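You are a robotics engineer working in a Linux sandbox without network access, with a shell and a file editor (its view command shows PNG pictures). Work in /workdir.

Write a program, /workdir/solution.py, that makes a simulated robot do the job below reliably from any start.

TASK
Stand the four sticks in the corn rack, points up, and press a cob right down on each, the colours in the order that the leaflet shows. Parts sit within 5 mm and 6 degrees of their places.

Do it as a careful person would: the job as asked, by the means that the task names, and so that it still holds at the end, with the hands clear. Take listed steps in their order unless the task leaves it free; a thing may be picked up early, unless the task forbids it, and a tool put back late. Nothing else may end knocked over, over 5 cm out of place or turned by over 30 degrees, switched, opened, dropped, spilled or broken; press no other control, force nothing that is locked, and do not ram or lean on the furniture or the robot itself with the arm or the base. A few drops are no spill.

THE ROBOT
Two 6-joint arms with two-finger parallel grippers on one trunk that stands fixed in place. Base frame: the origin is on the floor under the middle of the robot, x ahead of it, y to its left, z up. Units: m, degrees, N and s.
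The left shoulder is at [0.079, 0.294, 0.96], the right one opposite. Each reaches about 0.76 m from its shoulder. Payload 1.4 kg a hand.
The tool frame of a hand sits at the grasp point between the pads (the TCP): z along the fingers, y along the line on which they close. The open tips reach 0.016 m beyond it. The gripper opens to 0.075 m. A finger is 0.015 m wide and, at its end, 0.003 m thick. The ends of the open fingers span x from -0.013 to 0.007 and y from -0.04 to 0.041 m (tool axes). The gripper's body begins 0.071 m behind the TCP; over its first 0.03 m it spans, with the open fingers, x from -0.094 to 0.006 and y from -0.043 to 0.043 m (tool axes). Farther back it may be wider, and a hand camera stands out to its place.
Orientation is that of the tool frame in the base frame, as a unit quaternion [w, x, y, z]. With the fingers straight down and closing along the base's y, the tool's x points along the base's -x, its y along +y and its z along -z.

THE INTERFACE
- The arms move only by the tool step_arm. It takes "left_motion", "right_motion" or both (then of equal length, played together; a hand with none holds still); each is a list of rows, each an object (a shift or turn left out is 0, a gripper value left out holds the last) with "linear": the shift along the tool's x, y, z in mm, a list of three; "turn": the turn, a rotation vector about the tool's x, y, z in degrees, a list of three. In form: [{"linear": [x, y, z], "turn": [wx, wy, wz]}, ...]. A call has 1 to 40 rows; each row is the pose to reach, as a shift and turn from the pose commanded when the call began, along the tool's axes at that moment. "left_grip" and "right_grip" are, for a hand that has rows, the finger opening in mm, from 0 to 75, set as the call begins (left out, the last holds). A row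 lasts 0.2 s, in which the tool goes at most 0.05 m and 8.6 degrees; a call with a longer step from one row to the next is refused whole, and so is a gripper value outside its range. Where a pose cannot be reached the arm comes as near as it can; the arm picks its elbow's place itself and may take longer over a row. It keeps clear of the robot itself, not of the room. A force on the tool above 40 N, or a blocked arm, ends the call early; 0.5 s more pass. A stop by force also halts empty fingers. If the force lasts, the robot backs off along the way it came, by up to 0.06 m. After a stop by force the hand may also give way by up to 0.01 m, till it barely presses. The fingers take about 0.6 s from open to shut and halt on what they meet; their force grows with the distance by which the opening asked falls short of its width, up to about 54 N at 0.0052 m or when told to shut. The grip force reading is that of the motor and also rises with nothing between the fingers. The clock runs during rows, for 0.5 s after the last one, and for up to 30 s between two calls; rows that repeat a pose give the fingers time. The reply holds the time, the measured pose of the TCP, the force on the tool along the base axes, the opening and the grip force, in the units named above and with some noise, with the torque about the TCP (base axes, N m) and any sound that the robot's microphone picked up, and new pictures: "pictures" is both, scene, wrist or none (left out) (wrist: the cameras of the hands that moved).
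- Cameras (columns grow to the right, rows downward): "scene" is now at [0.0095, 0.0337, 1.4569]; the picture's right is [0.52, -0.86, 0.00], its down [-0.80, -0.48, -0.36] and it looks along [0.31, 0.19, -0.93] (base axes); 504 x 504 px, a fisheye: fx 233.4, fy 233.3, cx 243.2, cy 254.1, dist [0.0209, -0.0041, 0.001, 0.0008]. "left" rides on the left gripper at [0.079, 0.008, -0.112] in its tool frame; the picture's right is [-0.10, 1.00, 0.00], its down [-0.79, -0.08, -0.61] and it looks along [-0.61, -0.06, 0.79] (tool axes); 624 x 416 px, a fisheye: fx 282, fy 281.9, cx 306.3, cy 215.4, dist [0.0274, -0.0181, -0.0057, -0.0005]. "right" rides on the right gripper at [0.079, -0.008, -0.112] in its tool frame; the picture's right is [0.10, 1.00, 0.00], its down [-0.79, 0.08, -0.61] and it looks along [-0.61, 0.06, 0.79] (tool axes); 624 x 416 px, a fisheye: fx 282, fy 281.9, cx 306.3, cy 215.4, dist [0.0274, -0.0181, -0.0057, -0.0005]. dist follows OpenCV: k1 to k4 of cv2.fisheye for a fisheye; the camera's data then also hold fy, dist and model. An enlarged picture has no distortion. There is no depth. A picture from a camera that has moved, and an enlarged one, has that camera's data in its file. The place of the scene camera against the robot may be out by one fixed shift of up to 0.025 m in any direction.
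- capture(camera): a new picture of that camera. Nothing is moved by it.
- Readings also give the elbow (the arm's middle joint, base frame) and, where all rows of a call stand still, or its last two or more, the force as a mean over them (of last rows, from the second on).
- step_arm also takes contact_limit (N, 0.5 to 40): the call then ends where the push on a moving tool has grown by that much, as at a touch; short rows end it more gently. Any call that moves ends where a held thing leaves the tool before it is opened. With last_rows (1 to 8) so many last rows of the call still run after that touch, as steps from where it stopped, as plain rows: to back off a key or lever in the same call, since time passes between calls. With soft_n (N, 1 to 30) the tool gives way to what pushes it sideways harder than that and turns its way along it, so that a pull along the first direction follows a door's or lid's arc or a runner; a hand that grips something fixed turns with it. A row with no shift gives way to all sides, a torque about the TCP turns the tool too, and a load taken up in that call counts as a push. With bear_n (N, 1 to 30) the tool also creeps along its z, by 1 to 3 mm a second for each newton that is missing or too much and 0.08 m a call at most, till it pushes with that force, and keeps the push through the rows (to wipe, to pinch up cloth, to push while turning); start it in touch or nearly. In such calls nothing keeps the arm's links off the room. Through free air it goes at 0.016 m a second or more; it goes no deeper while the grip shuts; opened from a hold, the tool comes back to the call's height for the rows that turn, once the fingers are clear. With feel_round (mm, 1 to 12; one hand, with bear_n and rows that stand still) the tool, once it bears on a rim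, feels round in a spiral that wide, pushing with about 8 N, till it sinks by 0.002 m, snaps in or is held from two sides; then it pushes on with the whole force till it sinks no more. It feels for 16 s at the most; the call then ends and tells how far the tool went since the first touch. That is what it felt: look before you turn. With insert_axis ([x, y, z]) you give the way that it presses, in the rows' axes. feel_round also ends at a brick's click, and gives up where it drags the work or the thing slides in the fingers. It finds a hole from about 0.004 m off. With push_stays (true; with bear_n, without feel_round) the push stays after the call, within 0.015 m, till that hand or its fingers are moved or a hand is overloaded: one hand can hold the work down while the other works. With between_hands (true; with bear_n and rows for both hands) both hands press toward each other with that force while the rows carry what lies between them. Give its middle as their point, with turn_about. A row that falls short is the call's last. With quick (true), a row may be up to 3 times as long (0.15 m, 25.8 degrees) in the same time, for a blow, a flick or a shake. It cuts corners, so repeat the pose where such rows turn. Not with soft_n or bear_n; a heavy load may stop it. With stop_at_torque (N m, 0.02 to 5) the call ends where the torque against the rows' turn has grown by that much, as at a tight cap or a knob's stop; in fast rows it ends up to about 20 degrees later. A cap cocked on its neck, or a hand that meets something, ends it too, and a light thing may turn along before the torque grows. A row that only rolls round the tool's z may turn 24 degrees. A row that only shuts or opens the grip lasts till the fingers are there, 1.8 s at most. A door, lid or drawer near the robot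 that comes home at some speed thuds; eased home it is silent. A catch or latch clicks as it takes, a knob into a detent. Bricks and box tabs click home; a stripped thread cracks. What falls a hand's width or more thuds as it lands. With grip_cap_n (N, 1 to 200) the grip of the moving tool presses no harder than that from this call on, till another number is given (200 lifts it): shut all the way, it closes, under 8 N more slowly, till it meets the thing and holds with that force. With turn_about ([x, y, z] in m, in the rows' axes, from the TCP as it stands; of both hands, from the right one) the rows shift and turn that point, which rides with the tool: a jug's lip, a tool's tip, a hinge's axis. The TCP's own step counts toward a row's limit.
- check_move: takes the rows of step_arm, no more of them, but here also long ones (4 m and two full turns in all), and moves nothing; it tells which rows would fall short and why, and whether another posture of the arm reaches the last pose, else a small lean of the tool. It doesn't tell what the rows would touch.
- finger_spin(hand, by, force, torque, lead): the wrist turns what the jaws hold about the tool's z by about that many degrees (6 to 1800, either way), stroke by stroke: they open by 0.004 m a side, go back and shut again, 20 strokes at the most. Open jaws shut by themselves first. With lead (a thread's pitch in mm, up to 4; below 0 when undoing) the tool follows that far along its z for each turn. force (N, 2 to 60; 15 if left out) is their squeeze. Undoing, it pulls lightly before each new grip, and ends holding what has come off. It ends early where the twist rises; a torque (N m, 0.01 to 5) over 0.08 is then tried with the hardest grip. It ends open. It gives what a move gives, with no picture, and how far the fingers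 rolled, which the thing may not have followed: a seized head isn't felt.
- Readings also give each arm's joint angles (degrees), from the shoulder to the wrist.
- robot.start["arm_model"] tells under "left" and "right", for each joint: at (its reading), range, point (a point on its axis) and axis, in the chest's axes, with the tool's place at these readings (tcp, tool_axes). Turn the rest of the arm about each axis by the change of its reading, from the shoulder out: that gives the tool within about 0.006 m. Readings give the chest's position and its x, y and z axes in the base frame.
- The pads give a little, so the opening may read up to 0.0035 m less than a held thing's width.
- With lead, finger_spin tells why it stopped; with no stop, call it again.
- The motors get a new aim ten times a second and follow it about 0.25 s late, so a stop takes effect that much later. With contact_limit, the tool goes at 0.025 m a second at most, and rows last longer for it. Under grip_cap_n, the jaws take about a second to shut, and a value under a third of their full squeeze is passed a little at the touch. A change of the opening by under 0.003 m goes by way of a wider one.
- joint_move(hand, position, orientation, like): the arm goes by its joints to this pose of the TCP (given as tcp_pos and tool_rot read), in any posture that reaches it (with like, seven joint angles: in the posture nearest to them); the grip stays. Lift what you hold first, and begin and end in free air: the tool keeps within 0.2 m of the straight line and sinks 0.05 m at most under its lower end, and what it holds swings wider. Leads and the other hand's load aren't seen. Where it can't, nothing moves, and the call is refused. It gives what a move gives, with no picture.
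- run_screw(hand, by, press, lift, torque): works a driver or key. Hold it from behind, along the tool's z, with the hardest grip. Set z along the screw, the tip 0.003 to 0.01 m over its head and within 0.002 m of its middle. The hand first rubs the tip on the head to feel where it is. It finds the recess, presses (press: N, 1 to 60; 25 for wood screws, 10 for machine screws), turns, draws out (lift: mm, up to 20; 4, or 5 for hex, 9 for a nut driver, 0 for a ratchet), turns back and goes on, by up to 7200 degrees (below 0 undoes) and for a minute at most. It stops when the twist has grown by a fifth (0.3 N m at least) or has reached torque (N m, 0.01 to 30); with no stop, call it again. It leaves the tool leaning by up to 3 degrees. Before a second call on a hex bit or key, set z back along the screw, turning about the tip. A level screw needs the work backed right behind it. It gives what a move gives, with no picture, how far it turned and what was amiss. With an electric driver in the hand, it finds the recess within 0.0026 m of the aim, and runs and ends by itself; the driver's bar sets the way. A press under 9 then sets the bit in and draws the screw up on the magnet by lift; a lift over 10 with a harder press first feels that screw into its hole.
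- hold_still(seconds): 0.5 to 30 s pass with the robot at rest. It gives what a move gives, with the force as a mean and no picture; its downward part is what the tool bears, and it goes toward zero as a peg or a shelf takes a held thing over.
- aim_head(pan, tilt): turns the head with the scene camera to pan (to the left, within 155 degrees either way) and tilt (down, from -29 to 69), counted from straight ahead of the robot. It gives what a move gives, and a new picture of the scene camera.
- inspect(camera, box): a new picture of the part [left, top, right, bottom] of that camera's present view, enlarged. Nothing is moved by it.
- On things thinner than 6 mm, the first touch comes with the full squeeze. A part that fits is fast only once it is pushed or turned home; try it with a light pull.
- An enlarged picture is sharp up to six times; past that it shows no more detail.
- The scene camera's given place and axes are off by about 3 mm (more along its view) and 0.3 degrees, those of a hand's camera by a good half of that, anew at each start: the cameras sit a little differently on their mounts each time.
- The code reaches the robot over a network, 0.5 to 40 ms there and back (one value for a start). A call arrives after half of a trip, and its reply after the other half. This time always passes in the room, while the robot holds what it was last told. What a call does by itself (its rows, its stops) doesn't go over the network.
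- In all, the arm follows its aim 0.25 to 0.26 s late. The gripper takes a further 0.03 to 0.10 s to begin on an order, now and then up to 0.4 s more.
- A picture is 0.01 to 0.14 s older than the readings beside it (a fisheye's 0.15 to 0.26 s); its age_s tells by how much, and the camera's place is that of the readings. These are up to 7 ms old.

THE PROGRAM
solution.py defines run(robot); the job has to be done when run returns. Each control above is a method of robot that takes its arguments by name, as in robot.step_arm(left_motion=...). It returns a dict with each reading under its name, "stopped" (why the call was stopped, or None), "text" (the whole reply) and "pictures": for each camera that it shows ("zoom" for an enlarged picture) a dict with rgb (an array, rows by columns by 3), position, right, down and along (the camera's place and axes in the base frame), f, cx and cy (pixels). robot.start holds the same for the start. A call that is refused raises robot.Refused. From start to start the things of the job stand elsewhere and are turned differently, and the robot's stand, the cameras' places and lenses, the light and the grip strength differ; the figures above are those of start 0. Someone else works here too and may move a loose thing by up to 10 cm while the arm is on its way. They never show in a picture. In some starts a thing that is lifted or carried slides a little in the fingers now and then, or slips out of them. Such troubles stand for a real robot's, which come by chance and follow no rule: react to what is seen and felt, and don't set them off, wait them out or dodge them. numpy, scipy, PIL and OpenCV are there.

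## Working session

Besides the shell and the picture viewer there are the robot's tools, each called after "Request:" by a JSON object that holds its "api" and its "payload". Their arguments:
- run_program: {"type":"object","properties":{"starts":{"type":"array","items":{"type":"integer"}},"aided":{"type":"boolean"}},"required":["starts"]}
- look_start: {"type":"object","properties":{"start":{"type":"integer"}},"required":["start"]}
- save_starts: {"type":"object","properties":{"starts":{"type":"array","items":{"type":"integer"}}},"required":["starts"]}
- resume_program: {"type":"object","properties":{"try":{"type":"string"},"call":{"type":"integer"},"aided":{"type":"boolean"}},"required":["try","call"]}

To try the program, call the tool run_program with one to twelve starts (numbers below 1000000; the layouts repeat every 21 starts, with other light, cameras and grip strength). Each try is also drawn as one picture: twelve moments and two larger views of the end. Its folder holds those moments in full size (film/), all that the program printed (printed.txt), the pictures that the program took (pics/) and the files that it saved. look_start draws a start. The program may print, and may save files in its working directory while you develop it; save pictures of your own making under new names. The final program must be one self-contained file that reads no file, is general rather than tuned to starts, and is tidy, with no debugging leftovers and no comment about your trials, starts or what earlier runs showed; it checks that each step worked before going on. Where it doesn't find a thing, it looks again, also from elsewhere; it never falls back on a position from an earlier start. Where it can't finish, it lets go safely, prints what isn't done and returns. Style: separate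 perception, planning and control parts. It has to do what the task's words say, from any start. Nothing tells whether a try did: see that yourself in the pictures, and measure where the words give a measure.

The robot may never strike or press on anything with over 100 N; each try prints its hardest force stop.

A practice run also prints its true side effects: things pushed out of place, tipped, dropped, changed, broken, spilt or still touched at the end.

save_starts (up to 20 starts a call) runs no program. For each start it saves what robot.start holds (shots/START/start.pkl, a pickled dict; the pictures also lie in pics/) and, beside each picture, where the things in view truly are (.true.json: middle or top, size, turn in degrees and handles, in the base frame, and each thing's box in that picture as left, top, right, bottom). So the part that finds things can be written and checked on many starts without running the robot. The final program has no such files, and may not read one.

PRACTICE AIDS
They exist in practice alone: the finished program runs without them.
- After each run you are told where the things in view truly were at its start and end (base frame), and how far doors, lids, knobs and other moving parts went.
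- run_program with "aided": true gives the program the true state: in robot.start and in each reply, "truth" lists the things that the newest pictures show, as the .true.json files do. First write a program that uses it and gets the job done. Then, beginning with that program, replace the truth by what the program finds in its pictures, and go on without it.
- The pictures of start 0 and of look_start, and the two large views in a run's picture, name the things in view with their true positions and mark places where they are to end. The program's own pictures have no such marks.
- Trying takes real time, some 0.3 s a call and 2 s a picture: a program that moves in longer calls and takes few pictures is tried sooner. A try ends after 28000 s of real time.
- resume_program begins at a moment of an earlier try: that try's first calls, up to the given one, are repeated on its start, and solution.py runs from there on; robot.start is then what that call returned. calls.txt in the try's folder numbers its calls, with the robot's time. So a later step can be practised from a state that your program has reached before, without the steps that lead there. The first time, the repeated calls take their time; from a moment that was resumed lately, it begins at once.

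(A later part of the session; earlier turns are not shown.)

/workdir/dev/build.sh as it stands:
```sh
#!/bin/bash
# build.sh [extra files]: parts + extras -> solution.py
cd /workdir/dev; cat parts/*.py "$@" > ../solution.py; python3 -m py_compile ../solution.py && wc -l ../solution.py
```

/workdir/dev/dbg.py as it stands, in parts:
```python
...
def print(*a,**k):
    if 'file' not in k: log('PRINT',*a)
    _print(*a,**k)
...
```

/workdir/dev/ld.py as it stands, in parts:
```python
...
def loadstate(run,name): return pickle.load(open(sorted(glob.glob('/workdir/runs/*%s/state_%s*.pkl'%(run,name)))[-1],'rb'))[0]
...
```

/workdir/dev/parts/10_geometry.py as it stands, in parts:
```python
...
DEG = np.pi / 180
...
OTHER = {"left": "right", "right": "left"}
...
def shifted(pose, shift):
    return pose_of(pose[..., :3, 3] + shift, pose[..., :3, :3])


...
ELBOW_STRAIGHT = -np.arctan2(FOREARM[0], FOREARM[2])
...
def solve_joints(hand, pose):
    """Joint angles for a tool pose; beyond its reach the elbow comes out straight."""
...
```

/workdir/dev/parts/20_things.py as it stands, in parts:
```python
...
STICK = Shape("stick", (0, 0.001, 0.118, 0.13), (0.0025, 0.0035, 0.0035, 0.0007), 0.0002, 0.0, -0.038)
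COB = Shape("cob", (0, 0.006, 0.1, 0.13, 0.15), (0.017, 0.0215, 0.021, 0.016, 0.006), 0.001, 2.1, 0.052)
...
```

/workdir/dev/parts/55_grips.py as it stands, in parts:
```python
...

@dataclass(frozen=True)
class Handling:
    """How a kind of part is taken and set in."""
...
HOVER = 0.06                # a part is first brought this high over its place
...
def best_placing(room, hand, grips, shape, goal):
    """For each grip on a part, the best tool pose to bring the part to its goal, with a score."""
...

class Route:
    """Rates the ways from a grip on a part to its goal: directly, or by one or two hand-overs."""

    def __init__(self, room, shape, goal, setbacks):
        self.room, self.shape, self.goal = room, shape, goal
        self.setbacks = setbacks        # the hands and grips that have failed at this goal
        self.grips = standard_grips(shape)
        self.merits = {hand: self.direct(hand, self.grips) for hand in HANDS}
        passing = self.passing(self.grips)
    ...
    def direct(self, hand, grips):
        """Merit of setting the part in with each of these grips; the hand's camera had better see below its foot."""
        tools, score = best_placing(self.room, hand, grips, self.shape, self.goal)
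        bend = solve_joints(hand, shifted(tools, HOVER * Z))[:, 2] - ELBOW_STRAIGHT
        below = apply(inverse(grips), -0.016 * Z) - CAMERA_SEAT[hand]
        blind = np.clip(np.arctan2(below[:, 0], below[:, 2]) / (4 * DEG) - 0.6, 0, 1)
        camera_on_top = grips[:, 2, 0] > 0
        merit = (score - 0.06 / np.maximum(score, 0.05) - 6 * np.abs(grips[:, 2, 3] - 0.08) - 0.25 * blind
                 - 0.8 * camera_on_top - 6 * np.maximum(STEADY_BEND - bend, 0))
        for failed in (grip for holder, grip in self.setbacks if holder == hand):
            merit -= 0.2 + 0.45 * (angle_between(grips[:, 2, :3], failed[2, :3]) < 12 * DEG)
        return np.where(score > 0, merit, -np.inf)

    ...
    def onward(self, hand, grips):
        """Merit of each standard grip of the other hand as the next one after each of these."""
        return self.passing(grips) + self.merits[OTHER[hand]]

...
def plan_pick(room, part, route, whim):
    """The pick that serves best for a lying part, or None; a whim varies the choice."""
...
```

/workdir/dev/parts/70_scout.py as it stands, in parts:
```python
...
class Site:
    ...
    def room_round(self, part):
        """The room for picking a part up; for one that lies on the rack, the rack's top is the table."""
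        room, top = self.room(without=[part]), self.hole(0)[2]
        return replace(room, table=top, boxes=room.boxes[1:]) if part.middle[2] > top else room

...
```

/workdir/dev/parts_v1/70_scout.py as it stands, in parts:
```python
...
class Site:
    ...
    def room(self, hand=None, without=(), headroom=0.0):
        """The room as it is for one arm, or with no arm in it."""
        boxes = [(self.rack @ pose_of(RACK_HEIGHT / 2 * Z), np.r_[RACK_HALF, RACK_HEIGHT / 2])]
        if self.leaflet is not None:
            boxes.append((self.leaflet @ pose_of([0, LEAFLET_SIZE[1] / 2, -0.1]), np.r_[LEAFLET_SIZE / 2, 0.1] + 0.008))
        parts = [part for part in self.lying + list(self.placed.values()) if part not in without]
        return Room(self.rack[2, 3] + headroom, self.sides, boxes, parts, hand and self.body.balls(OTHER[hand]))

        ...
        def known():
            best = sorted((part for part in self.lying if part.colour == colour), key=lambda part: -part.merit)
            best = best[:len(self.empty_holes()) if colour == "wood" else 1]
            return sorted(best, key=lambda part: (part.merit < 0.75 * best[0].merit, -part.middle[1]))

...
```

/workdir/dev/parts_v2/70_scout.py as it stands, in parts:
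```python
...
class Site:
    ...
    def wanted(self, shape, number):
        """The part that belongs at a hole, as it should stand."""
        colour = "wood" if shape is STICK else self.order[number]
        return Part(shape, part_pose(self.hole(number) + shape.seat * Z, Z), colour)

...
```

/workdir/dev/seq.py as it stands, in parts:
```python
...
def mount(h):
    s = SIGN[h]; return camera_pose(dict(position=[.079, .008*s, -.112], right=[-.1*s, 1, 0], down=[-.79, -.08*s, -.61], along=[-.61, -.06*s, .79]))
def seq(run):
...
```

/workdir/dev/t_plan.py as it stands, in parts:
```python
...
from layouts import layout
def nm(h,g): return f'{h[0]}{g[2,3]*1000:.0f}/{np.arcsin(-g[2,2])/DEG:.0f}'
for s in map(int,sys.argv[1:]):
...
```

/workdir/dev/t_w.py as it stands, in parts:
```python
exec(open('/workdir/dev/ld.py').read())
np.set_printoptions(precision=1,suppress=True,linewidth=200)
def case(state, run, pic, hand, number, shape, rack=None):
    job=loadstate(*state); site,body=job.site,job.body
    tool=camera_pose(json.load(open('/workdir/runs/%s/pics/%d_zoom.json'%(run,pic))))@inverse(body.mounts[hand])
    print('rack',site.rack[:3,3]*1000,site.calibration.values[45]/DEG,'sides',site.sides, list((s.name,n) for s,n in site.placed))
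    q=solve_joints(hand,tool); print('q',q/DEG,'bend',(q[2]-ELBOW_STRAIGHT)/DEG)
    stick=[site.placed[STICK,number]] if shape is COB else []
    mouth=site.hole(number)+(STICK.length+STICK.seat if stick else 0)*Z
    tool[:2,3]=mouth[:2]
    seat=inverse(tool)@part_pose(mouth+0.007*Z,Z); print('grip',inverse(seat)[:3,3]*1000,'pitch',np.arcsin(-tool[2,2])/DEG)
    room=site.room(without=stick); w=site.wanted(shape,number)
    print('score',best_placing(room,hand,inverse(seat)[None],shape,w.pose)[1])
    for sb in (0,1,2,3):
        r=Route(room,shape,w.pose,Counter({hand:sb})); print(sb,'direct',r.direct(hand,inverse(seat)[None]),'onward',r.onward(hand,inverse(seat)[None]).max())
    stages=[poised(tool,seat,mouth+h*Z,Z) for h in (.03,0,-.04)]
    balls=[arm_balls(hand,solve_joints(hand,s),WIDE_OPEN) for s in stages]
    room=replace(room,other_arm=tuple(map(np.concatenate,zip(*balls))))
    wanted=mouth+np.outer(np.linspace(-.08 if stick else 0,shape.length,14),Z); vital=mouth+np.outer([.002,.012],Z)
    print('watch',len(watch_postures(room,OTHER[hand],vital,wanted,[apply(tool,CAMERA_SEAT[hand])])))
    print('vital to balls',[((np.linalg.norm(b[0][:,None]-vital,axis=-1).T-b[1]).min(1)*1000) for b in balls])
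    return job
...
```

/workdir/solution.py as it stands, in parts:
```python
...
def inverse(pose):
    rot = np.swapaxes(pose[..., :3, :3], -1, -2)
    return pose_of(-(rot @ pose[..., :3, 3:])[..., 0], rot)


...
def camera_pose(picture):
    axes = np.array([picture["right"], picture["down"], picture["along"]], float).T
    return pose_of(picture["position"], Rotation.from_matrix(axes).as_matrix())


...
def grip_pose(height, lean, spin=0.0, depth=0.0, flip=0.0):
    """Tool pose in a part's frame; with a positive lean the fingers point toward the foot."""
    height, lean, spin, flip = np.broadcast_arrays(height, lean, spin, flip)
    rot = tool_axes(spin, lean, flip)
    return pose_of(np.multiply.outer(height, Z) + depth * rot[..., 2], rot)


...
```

```bash
cd /workdir/dev; cat > t_cmp.py <<'E'
exec(open('/workdir/dev/ld.py').read())
New=Route; src=open('/workdir/dev/parts_v7/55_grips.py').read(); exec(src[src.index('class Route'):src.index('@dataclass\nclass Pick')]); Old=Route
def nm(h,g): return f'{h[0]}{g[2,3]*1000:.0f}/{np.arcsin(-g[2,2])/DEG:.0f}'+'F'*int(g[2,0]>0)
def plan(site,shape,n,R,sb):
    w=site.wanted(shape,n); stick=[site.placed[STICK,n]] if shape is COB else []
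    p=site.known(w.colour)[0]; r=R(site.room(without=stick+[p]),shape,w.pose,sb); k=plan_pick(site.room_round(p),p,r,0)
    if k is None: return 'none'
    h,g=k.hand,k.grip; t=nm(h,g)
    for _ in range(3):
        o=r.onward(h,g[None])[0]
        if r.direct(h,g[None])[0]+.2>o.max(): break
        h,g=OTHER[h],r.grips[o.argmax()]; t+='>'+nm(h,g)
    T,s=best_placing(r.room,h,g[None],shape,w.pose); return t+' b%.0f/%.0f'%tuple((solve_joints(h,shifted(T[0],z*Z))[2]-ELBOW_STRAIGHT)/DEG for z in (0,HOVER))
for run in sys.argv[1:]:
    out=[]
    for shape in (STICK,COB):
        for n in range(4):
            try:
                s=loadstate(run,'%s%d'%(shape.name,n)).site; s.missed=[]
                if (shape,n) in s.placed: continue
                a,b=plan(s,shape,n,Old,Counter()),plan(s,shape,n,New,[])
            except IndexError: continue
            out.append('=' if a==b else '[%s%d %s => %s]'%(shape.name,n,a,b))
    print(run,*out,flush=True)
E
(python3 t_cmp.py 039_start30{0,3,4,6,7} 033_start129 033_start124 > /tmp/a.txt 2>&1 &) ; python3 t_cmp.py 034_start1{09,10,23,26,27,28} 033_start125; sleep 8; cat /tmp/a.txt
```

```text
034_start109 = = = = = = = =
034_start110 = = = = = = = =
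034_start123 = = = = = = = =
034_start126 = = = = = = = [cob3 l60/-0 b29/28 => l75/-6 b30/31]
034_start127 = = = = = = = =
034_start128 = = = = = = = =
033_start125 = = = = = = = =
039_start300 = = = = = = = [cob3 l75/-12 b26/29 => l45/-30>r90/22 b56/47]
039_start303 = = = = = = = =
039_start304 = = = = = = = =
039_start306 = = = = = = = =
039_start307 = = = = = = = =
033_start129 = = = = = = = =
033_start124 = = = = = = = =
```

```bash
cd /workdir/dev; sed -i 's/Counter({hand:sb})/[(hand,inverse(seat))]*sb/' t_w.py; python3 t_w.py | grep -E "direct|grip"; for d in ../runs/038_start1{33,34,37,42,43,44,45,46}; do echo "${d##*start}: $(grep -v 'not done' $d/printed.txt | cut -d: -f2 | uniq -c | tail -3 | tr -s ' ' | tr '\n' ';' | cut -c1-170) $(grep INJ $d/log.txt | tail -1 | cut -d' ' -f6- | tr -s ' ')"; done; diff parts_v6/80_job.py parts_v7/80_job.py | grep -c '^[<>]'; diff parts_v6/55_grips.py parts_v7/55_grips.py | grep -c '^[<>]'; diff ../runs/038_start133/solution.py ../runs/052_start1000/solution.py | grep -c '^>'
```

```text
grip [-0.  -0.  82.8] pitch -2.5181939580751886
0 direct [0.4] onward -1.6411282498880055
1 direct [-0.3] onward -1.8411282498880057
2 direct [-0.9] onward -2.041128249888006
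3 direct [-1.6] onward -2.2411282498880056
grip [-0.   0.  88.3] pitch 31.563579460615028
0 direct [-0.4] onward -0.19200000000000006
1 direct [-1.1] onward -0.392
2 direct [-1.7] onward -0.592
3 direct [-2.4] onward -0.792
133:  1 the stick has slipped out of the left hand; 11 the stick is out of reach; stick at [550.5 -33.1 882.6] axis [0.2 0.3 0.9]
134:  2 the stick has slipped out of the left hand; 11 the stick is not where it was; 1 something keeps the left hand from the stick; stick at [638.3 264.1 863.7] axis [0. 0. 1.]
137:  1 the stick has slipped out of the left hand; 11 the stick is not where it was; stick at [596.3 53.1 904.8] axis [0.2 0.3 0.9]
142:  7 something keeps the right hand from the stick; 3 something keeps the left hand from the stick; 1 something keeps the right hand from the stick; stick at [579.9 63.1 874.5] axis [0.5 0.7 0.5]
143:  2 the stick is out of reach; 1 the stick is not where it was; 2 the stick is out of reach; stick at [ 561.6 -229.2 821. ] axis [1. 0.1 0.1]
144:  1 the stick has slipped out of the left hand; 1 the stick has slipped out of the right hand; 12 the stick is out of reach; stick at [603.9 -42. 849.4] axis [0.6 0.4 0.7]
145:  1 the white cob has slipped out of the left hand; 1 the white cob has slipped out of the right hand; 10 the white cob is out of reach; white cob at [702.9 -10.7 983.4] axis [ 0.2 -0.1 1. ]
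146:  1 something keeps the right hand from the stick; 1 the stick has slipped out of the left hand; 12 the stick is not where it was; stick at [746. 52.6 860.5] axis [ 0. -0. 1.]
25
7
29
```

```bash
cd /workdir/dev; python3 - <<'E'
from seq import *
for k,c,t,h,T,q in seq('053_start1020'):
    if T is not None and 830<t<1380:
        p=camera_pose(json.load(open('/workdir/runs/053_start1020/pics/%d_zoom.json'%k))); T=p@inverse(mount('left')); q=solve_joints('left',T)
        if T[0,3]>.65: print('%.0f(%.0f)'%((q[2]-ELBOW_STRAIGHT)/DEG,np.arcsin(-T[2,2])/DEG),end=' ')
        elif T[1,3]>-.1: print('\n|',T[:3,3]*1000,'pitch %.0f'%(np.arcsin(-T[2,2])/DEG),end=' ')
E
diff ../runs/038_start133/solution.py ../runs/052_start1000/solution.py | grep '^>' | cut -c1-140
```

```text
| [497. 119. 834.] pitch 84 29(-7) 25(-5) 22(-5) 18(-4) 17(-5) 16(-3) 17(-3) 17(-3) 18(-3) 17(-3) 22(-3) 19(-4) 17(-0) 19(-5) 17(-1) 18(-5) 17(-3) 18(-3) 17(-4) 18(-4) 
| [503. 125. 825.] pitch 83 
| [499. 120. 839.] pitch 83 30(-6) 21(-5) 18(-5) 17(-4) 17(-3) 18(1) 19(-8) 21(-9) 25(-9) 26(-9) 26(-8) 24(-8) 23(-7) 21(-7) 21(-7) 19(-2) 16(-3) 17(-3) 17(-3) 18(-3) 24(-6) 20(-4) 18(-4) 18(-3) 19(-4) 18(-4) 17(-2) 18(-2) 17(-3) 18(-3) >     narrow_opening: float   # ... where another part lies close by...
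>     least_opening: float    # ... and once they have landed on something
>     STICK: Handling(0.026, 0.017, 0.013, -0.007, (0.047, 0.056, 0.065, 0.074, 0.081),
>     COB: Handling(0.064, 0.052, 0.05, 0.0, (0.045, 0.06, 0.075, 0.09), (0.03, 0.045, 0.06, 0.075, 0.09, 0.102), 0.9)}
>         self.missed = []        # the points at which a hand did not get what seemed to lie there
>     def room_round(self, part):
>         """The room for picking a part up; for one that lies on the rack, the rack's top is the table."""
>         room, top = self.room(without=[part]), self.hole(0)[2]
>         return replace(room, table=top, boxes=room.boxes[1:]) if part.middle[2] > top else room
> 
>             if pick := self.home_in(part, route, whim + 0.4 * site.misses(part)):
>             pick = plan_pick(site.room_round(part), part, route, whim)
>     def reach_down(self, part, pick):
>         """Take the fingers round a lying part; where they land on something beside it, try with them closer."""
>         body, site, hand = self.body, self.site, pick.hand
>         for opening in (pick.opening, HANDLING[part.shape].least_opening):
>             tool = above_table(part.pose @ pick.grip, opening, site.room_round(part).table)
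>             body.grip(hand, opening)
>             if self.reach(hand, tool) < 0.008:
>                 return
>             site.glide(hand, backed(tool, STAND_OFF))
>         raise Trouble(f"something keeps the {hand} hand from the {part}")
> 
>         try:
>             self.reach_down(part, pick)
>             self.close_on(hand, part)
>         except Trouble:
>             site.missed.append(part.middle)
>             raise
```

```bash
cd /workdir/runs; ls -d 033* 034* 039* 052* 053* | wc -l; for d in 033* 034* 039* 052* 053*; do s=$(grep -c "stick has slipped" $d/printed.txt); c=$(grep -c "cob has slipped" $d/printed.txt); n=$(grep -c "not done" $d/printed.txt); [ $((s+c+n)) -gt 0 ] && echo -n "$d stick:$s cob:$c notdone:$n; "; done; echo; cd ../dev; sed -i 's/^STEADY_BEND = 27 \* DEG .*/STEADY_BEND = 35 * DEG      # a straighter elbow leaves little room to line up before its friction reads as a force/' parts/55_grips.py; (python3 t_cmp.py 039_start30{0,3,4,6,7} 033_start129 033_start124 > /tmp/a.txt 2>&1 &) ; python3 t_cmp.py 034_start1{09,10,23,26,27,28} 033_start125; sleep 8; cat /tmp/a.txt
```

```text
60
033_start109 stick:0 cob:0 notdone:2; 033_start113 stick:0 cob:1 notdone:0; 033_start123 stick:0 cob:0 notdone:3; 034_start133 stick:0 cob:0 notdone:8; 039_start300 stick:0 cob:1 notdone:0; 039_start309 stick:0 cob:1 notdone:0; 052_start1002 stick:0 cob:2 notdone:0; 052_start1008 stick:0 cob:1 notdone:0; 053_start1015 stick:0 cob:1 notdone:0; 053_start1021 stick:0 cob:1 notdone:0; 053_start1034 stick:1 cob:0 notdone:5; 
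034_start109 = = = = = = = =
034_start110 = = = = = = = =
034_start123 = = = = = = = =
034_start126 = = = = = = = [cob3 l60/-0 b29/28 => l75/-6 b30/31]
034_start127 = = = = = = = =
034_start128 = = = = = = = =
033_start125 = = = [stick3 l43/-36>r98/16 b28/25 => l43/-36>r108/8 b37/37] = = = [cob3 l75/-12 b22/25 => l45/-30>r102/-16 b44/45]
039_start300 = = = = [cob0 l90/-18 b46/49 => l75/-12 b68/69] = = [cob3 l75/-12 b26/29 => l45/-30>r90/22 b56/47]
039_start303 = [stick1 r64/-6>l18/-32>r108/16 b34/31 => r64/-6>l18/-32>r98/16 b34/32] [stick2 r73/-6>l18/-32>r78/28 b34/30 => r73/-6>l18/-32>r88/22 b44/41] = = = = =
039_start304 = = = = = = = =
039_start306 = = = = = = = [cob3 l60/-0 b34/33 => l75/-6 b35/35]
039_start307 = = = = = = = =
033_start129 = = = = = = [cob2 r45/-36>l102/-0 b39/34 => r45/-36>l90/-0 b39/36] =
033_start124 = = = = = = = =
```

```bash
cd /workdir/dev; sed -i 's/ - 6 \* np.maximum(STEADY_BEND - bend, 0))/ - 9 * np.maximum(STEADY_BEND - bend, 0))/' parts/55_grips.py; (python3 t_cmp.py 039_start30{3,6} 033_start129 > /tmp/a.txt 2>&1 &) ; python3 t_cmp.py 034_start1{10,23,26} 033_start125; cat /tmp/a.txt; python3 - <<'E'
import glob,re,collections
H=collections.Counter(); big=[]
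for f in sorted(glob.glob('/workdir/runs/03[489]_*/log.txt')):
    cur=[]
    for l in open(f):
        if ' take_aim ' in l or (cur and ' approach ' in l): cur.append(l)
        elif ' enter ' in l or 'PRINT' in l:
            n=sum('take_aim' in x for x in cur)
            if n: H[n]+=1
            if n>=7: big.append((f.split('/')[-2],cur,l))
            cur=[]
print(sorted(H.items())); print([(b[0],b[1][0].split()[0],b[2].split(None,2)[2].strip()[:30]) for b in big])
for b in big[-2:]:
    print(b[0])
    for l in b[1]: print(re.sub(r' +',' ',l.split(None,2)[2].split('grip')[0]).strip()[:130])
E
```

```text
034_start110 [stick0 r46/-6>l108/16 b34/31 => r46/-12>l98/16 b34/32] = = = = = = =
034_start123 = = = [stick3 r81/-0>l33/-32>r98/16 b29/26 => r81/-0>l33/-32>r108/8 b38/38] = = = =
034_start126 = = = = = = = [cob3 l60/-0 b29/28 => l75/-6 b30/31]
033_start125 = [stick1 r46/-12>l98/22 b39/35 => r45/-18>l98/22 b39/35] = [stick3 l43/-36>r98/16 b28/25 => l43/-36>r108/8 b37/37] = = = [cob3 l75/-12 b22/25 => l45/-30>r102/-16 b44/45]
039_start303 = [stick1 r64/-6>l18/-32>r108/16 b34/31 => r64/-6>l18/-32>r98/16 b34/32] [stick2 r73/-6>l18/-32>r78/28 b34/30 => r73/-6>l18/-32>r88/22 b44/41] = = = = =
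039_start306 = = = = = = = [cob3 l60/-0 b34/33 => l75/-6 b35/35]
033_start129 = [stick1 r46/-12>l108/22 b39/34 => r46/-12>l98/22 b39/36] = [stick3 r73/-12>l18/-32>r98/16 b30/28 => r73/-12>l18/-32>r108/8 b39/39] = = [cob2 r45/-36>l102/-0 b39/34 => r45/-36>l90/-0 b39/36] =
[(2, 116), (3, 62), (4, 62), (5, 24), (6, 6), (7, 1), (9, 2)]
[('034_start126', '658', 'enter right . -> True'), ('034_start135', '157', 'enter left . -> True'), ('038_start144', '531', 'enter left . -> True')]
034_start135
take_aim left 0 . . False -> offset [-1.7 -0.3 21.7] tilt 0.6 doubt 3.62
approach left [-1.3 1. -1.4] [ 2. -1. 7.1] [-0.3 -0.5 -3.5] [-1.9 -0.6 -5. ]
take_aim left 0 . . False -> offset [ 0.5 1.6 14.4] tilt 0.2 doubt 3.61
approach left [ 0.5 -1. 3.1] [ 0.3 -0.3 0.7]
take_aim left 0 . . False -> offset [-2.6 -2. 9.3] tilt 0.1 doubt 0.54
approach left [-1.4 2.1 -5.9] [2. 0.7 5.2] [-0.9 0.8 -2.3] [ 1.3 -0.8 2.7]
take_aim left 0 . . False -> offset [-1.8 -0.5 3.9] tilt 0.5 doubt 0.27
approach left [-2.2 1. -6.8] [ 1.3 -0.4 4.9] [-1.5 -0.9 -3.4] [ 1.3 -0.7 4.8]
take_aim left 0 . . False -> offset [-0.1 2.1 3.7] tilt 0.4 doubt 0.27
approach left [ 0.4 -2.8 -0.2] [-0.6 1.6 0.9] [0.8 1.5 4.1] [ 1.1 0.6 -1.4]
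take_aim left 0 . . False -> offset [-1.7 -2.1 6.1] tilt 0.3 doubt 0.27
approach left [-1.5 -0.2 -2.5] [ 1.1 -1.3 -0.9] [-2. 0.7 -3.9] [ 1. -0. 7.4]
take_aim left 0 . . False -> offset [ 2. 1. -2.2] tilt 0.3 doubt 3.67
approach left [ 0.1 -1.2 -2.3] [ 0.1 1.4 -1.2] [-0.5 -0.3 -3.2] [-0.7 -0.5 -1.3]
take_aim left 0 . . False -> offset [-0. -0.7 11.7] tilt 0.2 doubt 1.10
approach left [-0.6 1.2 -2.6] [1.4 0.4 3.3] [-0.8 1.1 -1.5] [-1.3 0.7 -4. ]
take_aim left 0 . . False -> offset [-0.9 -0.2 11.2] tilt 0.2 doubt 0.44
038_start144
take_aim left 2 . . False -> offset [-6.3 3.2 17.2] tilt 0.3 doubt 0.37
approach left [-4.1 1.2 -2.4] [ 1.9 -0.2 0.4] [-0.5 0.4 4.3] [ 0.7 0.7 -1.5]
take_aim left 2 . . False -> offset [-3.1 0.1 8.3] tilt 0.3 doubt 0.35
approach left [-4.6 4. -9.9] [ -1.9 1.3 -10.9] [-1.2 1.1 -2.4] [0.7 0.5 5. ]
take_aim left 2 . . False -> offset [-0.6 0.9 -1.2] tilt 1.1 doubt 3.59
approach left [ 0.4 -2.2 3.7] [ 2.2 -1.7 3.5] [-1.8 -0.1 -5.7] [-0.2 0.5 0.5]
take_aim left 2 . . False -> offset [-2.2 -1.3 10.1] tilt 0.4 doubt 0.33
approach left [ 0.7 0.9 -7.3] [ 0.8 -0. 10.8] [-0. -0.5 3.6] [-0.4 -2.1 -0.7]
take_aim left 2 . . False -> offset [1.4 1.4 8.3] tilt 0.3 doubt 0.33
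approach left [ 0.9 -1. 4.5] [-1.8 0.3 -4.4] [ 1. -0.1 1.7] [1.5 0.6 2.5]
take_aim left 2 . . False -> offset [-0.8 -1.3 3.8] tilt 0.5 doubt 0.33
approach left [-3.4 4. -2. ] [ 2.7 -0.8 7.8] [ 1.4 -0.7 2.2] [-1.6 -1.8 -3.3]
take_aim left 2 . . False -> offset [1.7 0.6 8.8] tilt 0.1 doubt 0.34
approach left [-1. -0.7 -5.4] [0.7 0.3 3.8] [-1.4 0.6 -3.1] [0.8 0.8 0.3]
take_aim left 2 . . False -> offset [ 1.6 -1.3 8.4] tilt 0.3 doubt 0.34
approach left [ 0.5 0.7 -1.1] [ 1.8 -0.3 1.4] [ 0.3 -0. -1.3] [-0.6 -0.6 0.4]
take_aim left 2 . . False -> offset [ 1.5 -0.3 6.3] tilt 0.3 doubt 0.33
```

```bash
cd /workdir/dev; cat > t_sb.py <<'E'
exec(open('/workdir/dev/t_cmp.py').read().split('for run in')[0])
for run in ('034_start126','039_start306','039_start300'):
    s=loadstate(run,'cob3').site; s.missed=[]
    print(run,[plan(s,COB,3,New,[('left',grip_pose(.075,-6*DEG))]*k) for k in (0,1,2,3)])
E
python3 t_sb.py; ./build.sh; diff <(cat parts_v7/*.py) ../solution.py; awk 'length>120' ../solution.py | wc -l
```

```text
034_start126 ['l75/-6 b30/31', 'l45/-30>r90/16 b53/46', 'l45/-30>r90/16 b53/46', 'l45/-30>r90/16 b53/46']
039_start306 ['l75/-6 b35/35', 'l75/-6 b35/35', 'l45/-30>r90/22 b55/47', 'l45/-30>r90/22 b55/47']
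039_start300 ['l45/-30>r90/22 b56/47', 'l45/-30>r90/22 b56/47', 'l45/-30>r90/22 b56/47', 'l45/-30>r90/22 b56/47']
2747 ../solution.py
1400a1401
> STEADY_BEND = 35 * DEG      # a straighter elbow leaves little room to line up before its friction reads as a force
1470c1471
<         self.setbacks = setbacks        # how often each hand has failed at this goal
---
>         self.setbacks = setbacks        # the hands and grips that have failed at this goal
1479c1480,1481
<         _, score = best_placing(self.room, hand, grips, self.shape, self.goal)
---
>         tools, score = best_placing(self.room, hand, grips, self.shape, self.goal)
>         bend = solve_joints(hand, shifted(tools, HOVER * Z))[:, 2] - ELBOW_STRAIGHT
1482,1483c1484,1489
<         merit = score - 0.06 / np.maximum(score, 0.05) - 6 * np.abs(grips[:, 2, 3] - 0.08) - 0.25 * blind
<         return np.where(score > 0, merit - 0.4 * self.setbacks[hand], -np.inf)
---
>         camera_on_top = grips[:, 2, 0] > 0
>         merit = (score - 0.06 / np.maximum(score, 0.05) - 6 * np.abs(grips[:, 2, 3] - 0.08) - 0.25 * blind
>                  - 0.8 * camera_on_top - 9 * np.maximum(STEADY_BEND - bend, 0))
>         for failed in (grip for holder, grip in self.setbacks if holder == hand):
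>             merit -= 0.2 + 0.45 * (angle_between(grips[:, 2, :3], failed[2, :3]) < 12 * DEG)
>         return np.where(score > 0, merit, -np.inf)
2319c2325
<         self.setbacks = defaultdict(Counter)        # by place, and by the hand that was to set the part in
---
>         self.setbacks = defaultdict(list)       # by place: the hands and grips that failed to set the part in
2429,2430c2435,2440
<         setbacks[hand] += 1
<         return self.set_in(hand, number, wanted, stick)
---
>         try:
>             return self.set_in(hand, number, wanted, stick)
>         except SETBACKS:
>             if self.body.holds(hand):
>                 setbacks.append((hand, inverse(self.body.load[hand].seat)))
>             raise
2640a2651
>             self.site.check_move(hand, body.reply["stopped"])
0
```

Request:
{"api": "run_program", "payload": {"starts": [1020,1034,1050,1053,1054,1055,1056,1059,1062,1063,1068,1070], "aided": false}}

```text
start 1020: the program ran to its end; ended at 1094 s after 1084 calls; force stops 1, the hardest at 40 N; side effects: none; picture: runs/054_start1020/film.png
truly, at the start (base frame, m): corn rack middle [0.7, 0.03, 0.762], turned -90.0 degrees; corn stick middle [0.559, -0.146, 0.759], turned -82.0 degrees; corn stick middle [0.564, -0.18, 0.759], turned -82.0 degrees; corn stick middle [0.568, -0.213, 0.759], turned -82.0 degrees; corn stick middle [0.573, -0.247, 0.759], turned -82.0 degrees; yellow corn cob middle [0.519, 0.056, 0.765], turned -83.0 degrees; purple corn cob middle [0.5, 0.209, 0.765], turned -83.0 degrees; white corn cob middle [0.529, -0.02, 0.765], turned -83.0 degrees; red corn cob middle [0.51, 0.133, 0.765], turned -83.0 degrees; cob tray middle [0.515, 0.095, 0.747], turned -83.0 degrees
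truly, at the end (base frame, m): corn rack middle [0.7, 0.03, 0.762], turned -90.0 degrees; corn stick middle [0.698, 0.136, 0.812], turned -54.0 degrees; corn stick middle [0.702, 0.063, 0.812], turned -55.0 degrees; corn stick middle [0.698, -0.004, 0.812], turned -17.0 degrees; corn stick middle [0.699, -0.077, 0.812], turned -56.0 degrees; yellow corn cob middle [0.694, 0.139, 0.912], turned -114.0 degrees; purple corn cob middle [0.706, 0.06, 0.912], turned -58.0 degrees; white corn cob middle [0.694, -0.001, 0.912], turned -82.0 degrees; red corn cob middle [0.697, -0.08, 0.912], turned -85.0 degrees; stick rest middle [0.563, -0.197, 0.748], turned -82.0 degrees
cob 4: the left arm was stopped (stopped in row 11 (left hand): the force on the tool passed its limit at 40 N (the readings are from after the stop); the commanded pose is now the measured one)

start 1034: the program ran to its end; ended at 991 s after 952 calls; force stops 0; side effects: none; picture: runs/054_start1034/film.png
truly, at the start (base frame, m): corn rack middle [0.721, 0.19, 0.762], turned 166.0 degrees; corn stick middle [0.439, -0.013, 0.759], turned -86.0 degrees; corn stick middle [0.441, -0.046, 0.759], turned -86.0 degrees; corn stick middle [0.443, -0.08, 0.759], turned -86.0 degrees; corn stick middle [0.446, -0.114, 0.759], turned -86.0 degrees; yellow corn cob middle [0.449, 0.195, 0.765], turned -89.0 degrees; purple corn cob middle [0.446, 0.349, 0.765], turned -89.0 degrees; white corn cob middle [0.45, 0.118, 0.765], turned -89.0 degrees; red corn cob middle [0.448, 0.272, 0.765], turned -89.0 degrees; cob tray middle [0.448, 0.233, 0.747], turned -89.0 degrees; stick rest middle [0.439, -0.064, 0.748], turned -86.0 degrees
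truly, at the end (base frame, m): corn rack middle [0.722, 0.192, 0.762], turned 164.0 degrees; corn stick middle [0.623, 0.221, 0.812], turned -40.0 degrees; corn stick middle [0.822, 0.166, 0.812], turned 30.0 degrees; corn stick middle [0.754, 0.182, 0.812], turned -34.0 degrees; corn stick middle [0.687, 0.204, 0.812], turned 35.0 degrees; yellow corn cob middle [0.82, 0.17, 0.912], turned -61.0 degrees; purple corn cob middle [0.749, 0.18, 0.912], turned -65.0 degrees; white corn cob middle [0.684, 0.208, 0.912], turned -95.0 degrees; red corn cob middle [0.627, 0.221, 0.912], turned -97.0 degrees; cob tray middle [0.448, 0.233, 0.747], turned -89.0 degrees; stick rest middle [0.439, -0.064, 0.748], turned -86.0 degrees

start 1050: the program ran to its end; ended at 869 s after 870 calls; force stops 0; side effects: none; picture: runs/054_start1050/film.png
truly, at the start (base frame, m): corn rack middle [0.7, 0.052, 0.762], turned -90.0 degrees; corn stick middle [0.555, -0.131, 0.759], turned -91.0 degrees; corn stick middle [0.554, -0.165, 0.759], turned -91.0 degrees; corn stick middle [0.553, -0.199, 0.759], turned -91.0 degrees; corn stick middle [0.552, -0.233, 0.759], turned -91.0 degrees; yellow corn cob middle [0.516, 0.13, 0.765], turned -90.0 degrees; purple corn cob middle [0.516, 0.284, 0.765], turned -90.0 degrees; white corn cob middle [0.515, 0.053, 0.765], turned -90.0 degrees; red corn cob middle [0.516, 0.207, 0.765], turned -90.0 degrees; cob tray middle [0.516, 0.169, 0.747], turned -90.0 degrees; stick rest middle [0.551, -0.182, 0.748], turned -91.0 degrees
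truly, at the end (base frame, m): corn rack middle [0.7, 0.052, 0.762], turned -90.0 degrees; corn stick middle [0.698, 0.159, 0.812], turned -53.0 degrees; corn stick middle [0.699, 0.086, 0.812], turned -35.0 degrees; corn stick middle [0.699, 0.016, 0.812], turned -34.0 degrees; corn stick middle [0.703, -0.052, 0.812], turned -61.0 degrees; yellow corn cob middle [0.694, 0.162, 0.912], turned -106.0 degrees; purple corn cob middle [0.695, 0.082, 0.912], turned -85.0 degrees; white corn cob middle [0.697, 0.012, 0.912], turned -86.0 degrees; red corn cob middle [0.706, -0.05, 0.912], turned -90.0 degrees; stick rest middle [0.551, -0.182, 0.748], turned -91.0 degrees

start 1053: the program ran to its end; ended at 930 s after 939 calls; force stops 0; side effects: none; picture: runs/054_start1053/film.png
truly, at the start (base frame, m): corn rack middle [0.75, 0.08, 0.762], turned -90.0 degrees; corn stick middle [0.536, -0.105, 0.759], turned -78.0 degrees; corn stick middle [0.543, -0.138, 0.759], turned -78.0 degrees; corn stick middle [0.55, -0.171, 0.759], turned -78.0 degrees; corn stick middle [0.557, -0.205, 0.759], turned -78.0 degrees; yellow corn cob middle [0.57, 0.113, 0.765], turned -84.0 degrees; purple corn cob middle [0.554, 0.266, 0.765], turned -84.0 degrees; white corn cob middle [0.578, 0.036, 0.765], turned -84.0 degrees; red corn cob middle [0.562, 0.19, 0.765], turned -84.0 degrees; stick rest middle [0.543, -0.155, 0.748], turned -78.0 degrees; cob tray middle [0.566, 0.151, 0.747], turned -84.0 degrees
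truly, at the end (base frame, m): corn rack middle [0.75, 0.08, 0.762], turned -90.0 degrees; corn stick middle [0.748, 0.186, 0.812], turned 18.0 degrees; corn stick middle [0.748, 0.113, 0.812], turned -21.0 degrees; corn stick middle [0.749, 0.043, 0.812], turned -4.0 degrees; corn stick middle [0.748, -0.026, 0.812], turned -55.0 degrees; yellow corn cob middle [0.744, 0.189, 0.912], turned -98.0 degrees; purple corn cob middle [0.744, 0.11, 0.912], turned -82.0 degrees; white corn cob middle [0.745, 0.039, 0.912], turned 5.0 degrees; red corn cob middle [0.745, -0.026, 0.912], turned -172.0 degrees; stick rest middle [0.543, -0.155, 0.748], turned -78.0 degrees

start 1054: the program ran to its end; ended at 913 s after 891 calls; force stops 0; side effects: none; picture: runs/054_start1054/film.png
truly, at the start (base frame, m): corn rack middle [0.699, 0.168, 0.762], turned -90.0 degrees; corn stick middle [0.561, -0.087, 0.759], turned -106.0 degrees; corn stick middle [0.551, -0.12, 0.759], turned -106.0 degrees; corn stick middle [0.541, -0.152, 0.759], turned -106.0 degrees; corn stick middle [0.532, -0.185, 0.759], turned -106.0 degrees; yellow corn cob middle [0.515, 0.175, 0.765], turned -88.0 degrees; purple corn cob middle [0.51, 0.329, 0.765], turned -88.0 degrees; white corn cob middle [0.518, 0.098, 0.765], turned -88.0 degrees; red corn cob middle [0.512, 0.252, 0.765], turned -88.0 degrees; stick rest middle [0.543, -0.135, 0.748], turned -106.0 degrees; cob tray middle [0.514, 0.213, 0.747], turned -88.0 degrees
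truly, at the end (base frame, m): corn rack middle [0.699, 0.168, 0.762], turned -90.0 degrees; corn stick middle [0.697, 0.274, 0.812], turned -36.0 degrees; corn stick middle [0.7, 0.204, 0.812], turned -45.0 degrees; corn stick middle [0.697, 0.131, 0.812], turned -50.0 degrees; corn stick middle [0.7, 0.061, 0.812], turned -37.0 degrees; yellow corn cob middle [0.694, 0.278, 0.912], turned -96.0 degrees; purple corn cob middle [0.704, 0.208, 0.912], turned -55.0 degrees; white corn cob middle [0.694, 0.128, 0.912], turned -65.0 degrees; red corn cob middle [0.703, 0.059, 0.912], turned -65.0 degrees; stick rest middle [0.544, -0.134, 0.748], turned -106.0 degrees; cob tray middle [0.514, 0.213, 0.747], turned -88.0 degrees

start 1055: the program ran to its end; ended at 1262 s after 1234 calls; force stops 0; side effects: none; picture: runs/054_start1055/film.png
truly, at the start (base frame, m): corn rack middle [0.721, 0.19, 0.762], turned 166.0 degrees; corn stick middle [0.439, -0.013, 0.759], turned -86.0 degrees; corn stick middle [0.441, -0.046, 0.759], turned -86.0 degrees; corn stick middle [0.443, -0.08, 0.759], turned -86.0 degrees; corn stick middle [0.446, -0.114, 0.759], turned -86.0 degrees; yellow corn cob middle [0.449, 0.195, 0.765], turned -89.0 degrees; purple corn cob middle [0.446, 0.349, 0.765], turned -89.0 degrees; white corn cob middle [0.45, 0.118, 0.765], turned -89.0 degrees; red corn cob middle [0.448, 0.272, 0.765], turned -89.0 degrees; cob tray middle [0.448, 0.233, 0.747], turned -89.0 degrees; stick rest middle [0.439, -0.064, 0.748], turned -86.0 degrees
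truly, at the end (base frame, m): corn rack middle [0.718, 0.191, 0.762], turned 168.0 degrees; corn stick middle [0.615, 0.213, 0.812], turned -37.0 degrees; corn stick middle [0.82, 0.171, 0.812], turned 25.0 degrees; corn stick middle [0.753, 0.182, 0.812], turned -23.0 degrees; corn stick middle [0.685, 0.196, 0.812], turned 5.0 degrees; yellow corn cob middle [0.817, 0.176, 0.912], turned -66.0 degrees; purple corn cob middle [0.756, 0.178, 0.912], turned -79.0 degrees; white corn cob middle [0.688, 0.192, 0.912], turned -114.0 degrees; red corn cob middle [0.615, 0.214, 0.912], turned -103.0 degrees; cob tray middle [0.447, 0.233, 0.747], turned -89.0 degrees; stick rest middle [0.439, -0.064, 0.748], turned -86.0 degrees

start 1056: the program ran to its end; ended at 1084 s after 1055 calls; force stops 0; side effects: none; picture: runs/054_start1056/film.png
truly, at the start (base frame, m): corn rack middle [0.7, 0.03, 0.762], turned -90.0 degrees; corn stick middle [0.475, -0.125, 0.759], turned -100.0 degrees; corn stick middle [0.469, -0.158, 0.759], turned -100.0 degrees; corn stick middle [0.463, -0.192, 0.759], turned -100.0 degrees; corn stick middle [0.457, -0.225, 0.759], turned -100.0 degrees; yellow corn cob middle [0.526, 0.08, 0.765], turned -92.0 degrees; purple corn cob middle [0.531, 0.234, 0.765], turned -92.0 degrees; white corn cob middle [0.523, 0.003, 0.765], turned -92.0 degrees; red corn cob middle [0.529, 0.157, 0.765], turned -92.0 degrees; cob tray middle [0.527, 0.119, 0.747], turned -92.0 degrees; stick rest middle [0.463, -0.175, 0.748], turned -100.0 degrees
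truly, at the end (base frame, m): corn rack middle [0.7, 0.03, 0.762], turned -90.0 degrees; corn stick middle [0.698, 0.136, 0.812], turned -17.0 degrees; corn stick middle [0.702, 0.066, 0.812], turned -22.0 degrees; corn stick middle [0.698, -0.004, 0.812], turned -82.0 degrees; corn stick middle [0.699, -0.076, 0.812], turned -90.0 degrees; yellow corn cob middle [0.694, 0.139, 0.912], turned -79.0 degrees; purple corn cob middle [0.706, 0.07, 0.912], turned -82.0 degrees; white corn cob middle [0.695, 0.0, 0.912], turned -76.0 degrees; red corn cob middle [0.698, -0.078, 0.912], turned -153.0 degrees; stick rest middle [0.463, -0.175, 0.748], turned -100.0 degrees

start 1059: the program ran to its end; ended at 1010 s after 1027 calls; force stops 0; side effects: none; picture: runs/054_start1059/film.png
truly, at the start (base frame, m): corn rack middle [0.743, -0.081, 0.762], turned -89.0 degrees; corn stick middle [0.555, -0.226, 0.759], turned -107.0 degrees; corn stick middle [0.545, -0.258, 0.759], turned -107.0 degrees; corn stick middle [0.534, -0.291, 0.759], turned -107.0 degrees; corn stick middle [0.524, -0.323, 0.759], turned -107.0 degrees; yellow corn cob middle [0.562, -0.005, 0.765], turned -89.0 degrees; purple corn cob middle [0.558, 0.149, 0.765], turned -89.0 degrees; white corn cob middle [0.564, -0.082, 0.765], turned -89.0 degrees; red corn cob middle [0.56, 0.072, 0.765], turned -89.0 degrees; cob tray middle [0.561, 0.034, 0.747], turned -89.0 degrees; stick rest middle [0.537, -0.274, 0.748], turned -107.0 degrees
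truly, at the end (base frame, m): corn rack middle [0.743, -0.081, 0.762], turned -89.0 degrees; corn stick middle [0.743, 0.022, 0.812], turned -14.0 degrees; corn stick middle [0.741, -0.048, 0.812], turned -30.0 degrees; corn stick middle [0.742, -0.118, 0.812], turned -61.0 degrees; corn stick middle [0.746, -0.185, 0.812], turned -65.0 degrees; yellow corn cob middle [0.747, 0.019, 0.912], turned -12.0 degrees; purple corn cob middle [0.737, -0.052, 0.912], turned -168.0 degrees; white corn cob middle [0.738, -0.121, 0.912], turned -84.0 degrees; red corn cob middle [0.748, -0.182, 0.912], turned 169.0 degrees; stick rest middle [0.537, -0.274, 0.748], turned -107.0 degrees

start 1062: the program ran to its end; ended at 979 s after 939 calls; force stops 0; side effects: none; picture: runs/054_start1062/film.png
truly, at the start (base frame, m): corn rack middle [0.7, 0.03, 0.762], turned -90.0 degrees; corn stick middle [0.559, -0.146, 0.759], turned -82.0 degrees; corn stick middle [0.564, -0.18, 0.759], turned -82.0 degrees; corn stick middle [0.568, -0.213, 0.759], turned -82.0 degrees; corn stick middle [0.573, -0.247, 0.759], turned -82.0 degrees; yellow corn cob middle [0.519, 0.056, 0.765], turned -83.0 degrees; purple corn cob middle [0.5, 0.209, 0.765], turned -83.0 degrees; white corn cob middle [0.529, -0.02, 0.765], turned -83.0 degrees; red corn cob middle [0.51, 0.133, 0.765], turned -83.0 degrees; cob tray middle [0.515, 0.095, 0.747], turned -83.0 degrees
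truly, at the end (base frame, m): corn rack middle [0.7, 0.03, 0.762], turned -90.0 degrees; corn stick middle [0.698, 0.136, 0.812], turned 18.0 degrees; corn stick middle [0.702, 0.066, 0.812], turned -44.0 degrees; corn stick middle [0.699, -0.003, 0.812], turned 2.0 degrees; corn stick middle [0.701, -0.077, 0.812], turned -69.0 degrees; yellow corn cob middle [0.694, 0.139, 0.912], turned -116.0 degrees; purple corn cob middle [0.705, 0.07, 0.912], turned -62.0 degrees; white corn cob middle [0.695, 0.0, 0.912], turned -80.0 degrees; red corn cob middle [0.704, -0.081, 0.912], turned -85.0 degrees; stick rest middle [0.563, -0.197, 0.748], turned -82.0 degrees

start 1063: the program ran to its end; ended at 825 s after 813 calls; force stops 0; side effects: none; picture: runs/054_start1063/film.png
truly, at the start (base frame, m): corn rack middle [0.7, 0.13, 0.762], turned -90.0 degrees; corn stick middle [0.537, -0.104, 0.759], turned -69.0 degrees; corn stick middle [0.549, -0.136, 0.759], turned -69.0 degrees; corn stick middle [0.561, -0.168, 0.759], turned -69.0 degrees; corn stick middle [0.573, -0.2, 0.759], turned -69.0 degrees; yellow corn cob middle [0.516, 0.166, 0.765], turned -94.0 degrees; purple corn cob middle [0.527, 0.32, 0.765], turned -94.0 degrees; white corn cob middle [0.511, 0.09, 0.765], turned -94.0 degrees; red corn cob middle [0.522, 0.243, 0.765], turned -94.0 degrees; cob tray middle [0.519, 0.205, 0.747], turned -94.0 degrees; stick rest middle [0.552, -0.153, 0.748], turned -69.0 degrees
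truly, at the end (base frame, m): corn rack middle [0.7, 0.13, 0.762], turned -90.0 degrees; corn stick middle [0.698, 0.236, 0.812], turned 17.0 degrees; corn stick middle [0.702, 0.163, 0.812], turned -53.0 degrees; corn stick middle [0.698, 0.096, 0.812], turned -17.0 degrees; corn stick middle [0.701, 0.026, 0.812], turned -40.0 degrees; yellow corn cob middle [0.694, 0.239, 0.912], turned -105.0 degrees; purple corn cob middle [0.706, 0.16, 0.912], turned -82.0 degrees; white corn cob middle [0.694, 0.099, 0.912], turned -60.0 degrees; red corn cob middle [0.705, 0.026, 0.912], turned -85.0 degrees; stick rest middle [0.552, -0.153, 0.748], turned -69.0 degrees; cob tray middle [0.519, 0.205, 0.747], turned -94.0 degrees

start 1068: the program ran to its end; ended at 1236 s after 1267 calls; force stops 0; side effects: none; picture: runs/054_start1068/film.png
truly, at the start (base frame, m): corn rack middle [0.746, 0.072, 0.762], turned -88.0 degrees; corn stick middle [0.506, -0.07, 0.759], turned -54.0 degrees; corn stick middle [0.525, -0.098, 0.759], turned -54.0 degrees; corn stick middle [0.545, -0.125, 0.759], turned -54.0 degrees; corn stick middle [0.565, -0.153, 0.759], turned -54.0 degrees; yellow corn cob middle [0.561, 0.126, 0.765], turned -92.0 degrees; purple corn cob middle [0.566, 0.28, 0.765], turned -92.0 degrees; white corn cob middle [0.558, 0.049, 0.765], turned -92.0 degrees; red corn cob middle [0.563, 0.203, 0.765], turned -92.0 degrees; stick rest middle [0.533, -0.113, 0.748], turned -54.0 degrees; cob tray middle [0.562, 0.164, 0.747], turned -92.0 degrees
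truly, at the end (base frame, m): corn rack middle [0.746, 0.072, 0.762], turned -88.0 degrees; corn stick middle [0.741, 0.175, 0.812], turned -9.0 degrees; corn stick middle [0.743, 0.105, 0.812], turned -16.0 degrees; corn stick middle [0.746, 0.035, 0.812], turned -18.0 degrees; corn stick middle [0.749, -0.033, 0.812], turned -65.0 degrees; yellow corn cob middle [0.737, 0.172, 0.912], turned -81.0 degrees; purple corn cob middle [0.739, 0.102, 0.912], turned -79.0 degrees; white corn cob middle [0.742, 0.032, 0.912], turned -74.0 degrees; red corn cob middle [0.745, -0.032, 0.912], turned 175.0 degrees; stick rest middle [0.533, -0.113, 0.748], turned -54.0 degrees
cob 3: the white cob does not go in

start 1070: the program ran to its end; ended at 905 s after 905 calls; force stops 0; side effects: none; picture: runs/054_start1070/film.png
truly, at the start (base frame, m): corn rack middle [0.747, 0.092, 0.762], turned -92.0 degrees; corn stick middle [0.554, -0.063, 0.759], turned -110.0 degrees; corn stick middle [0.543, -0.095, 0.759], turned -110.0 degrees; corn stick middle [0.531, -0.127, 0.759], turned -110.0 degrees; corn stick middle [0.52, -0.159, 0.759], turned -110.0 degrees; yellow corn cob middle [0.555, 0.14, 0.765], turned -96.0 degrees; purple corn cob middle [0.571, 0.293, 0.765], turned -96.0 degrees; white corn cob middle [0.547, 0.063, 0.765], turned -96.0 degrees; red corn cob middle [0.563, 0.216, 0.765], turned -96.0 degrees; stick rest middle [0.534, -0.11, 0.748], turned -110.0 degrees; cob tray middle [0.559, 0.178, 0.747], turned -96.0 degrees
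truly, at the end (base frame, m): corn rack middle [0.747, 0.092, 0.762], turned -92.0 degrees; corn stick middle [0.748, 0.199, 0.812], turned -19.0 degrees; corn stick middle [0.746, 0.129, 0.812], turned -19.0 degrees; corn stick middle [0.744, 0.055, 0.812], turned -3.0 degrees; corn stick middle [0.742, -0.014, 0.812], turned -56.0 degrees; yellow corn cob middle [0.744, 0.202, 0.912], turned -114.0 degrees; purple corn cob middle [0.742, 0.132, 0.912], turned -89.0 degrees; white corn cob middle [0.741, 0.052, 0.912], turned -77.0 degrees; red corn cob middle [0.739, -0.014, 0.912], turned 176.0 degrees; stick rest middle [0.534, -0.11, 0.748], turned -110.0 degrees
```

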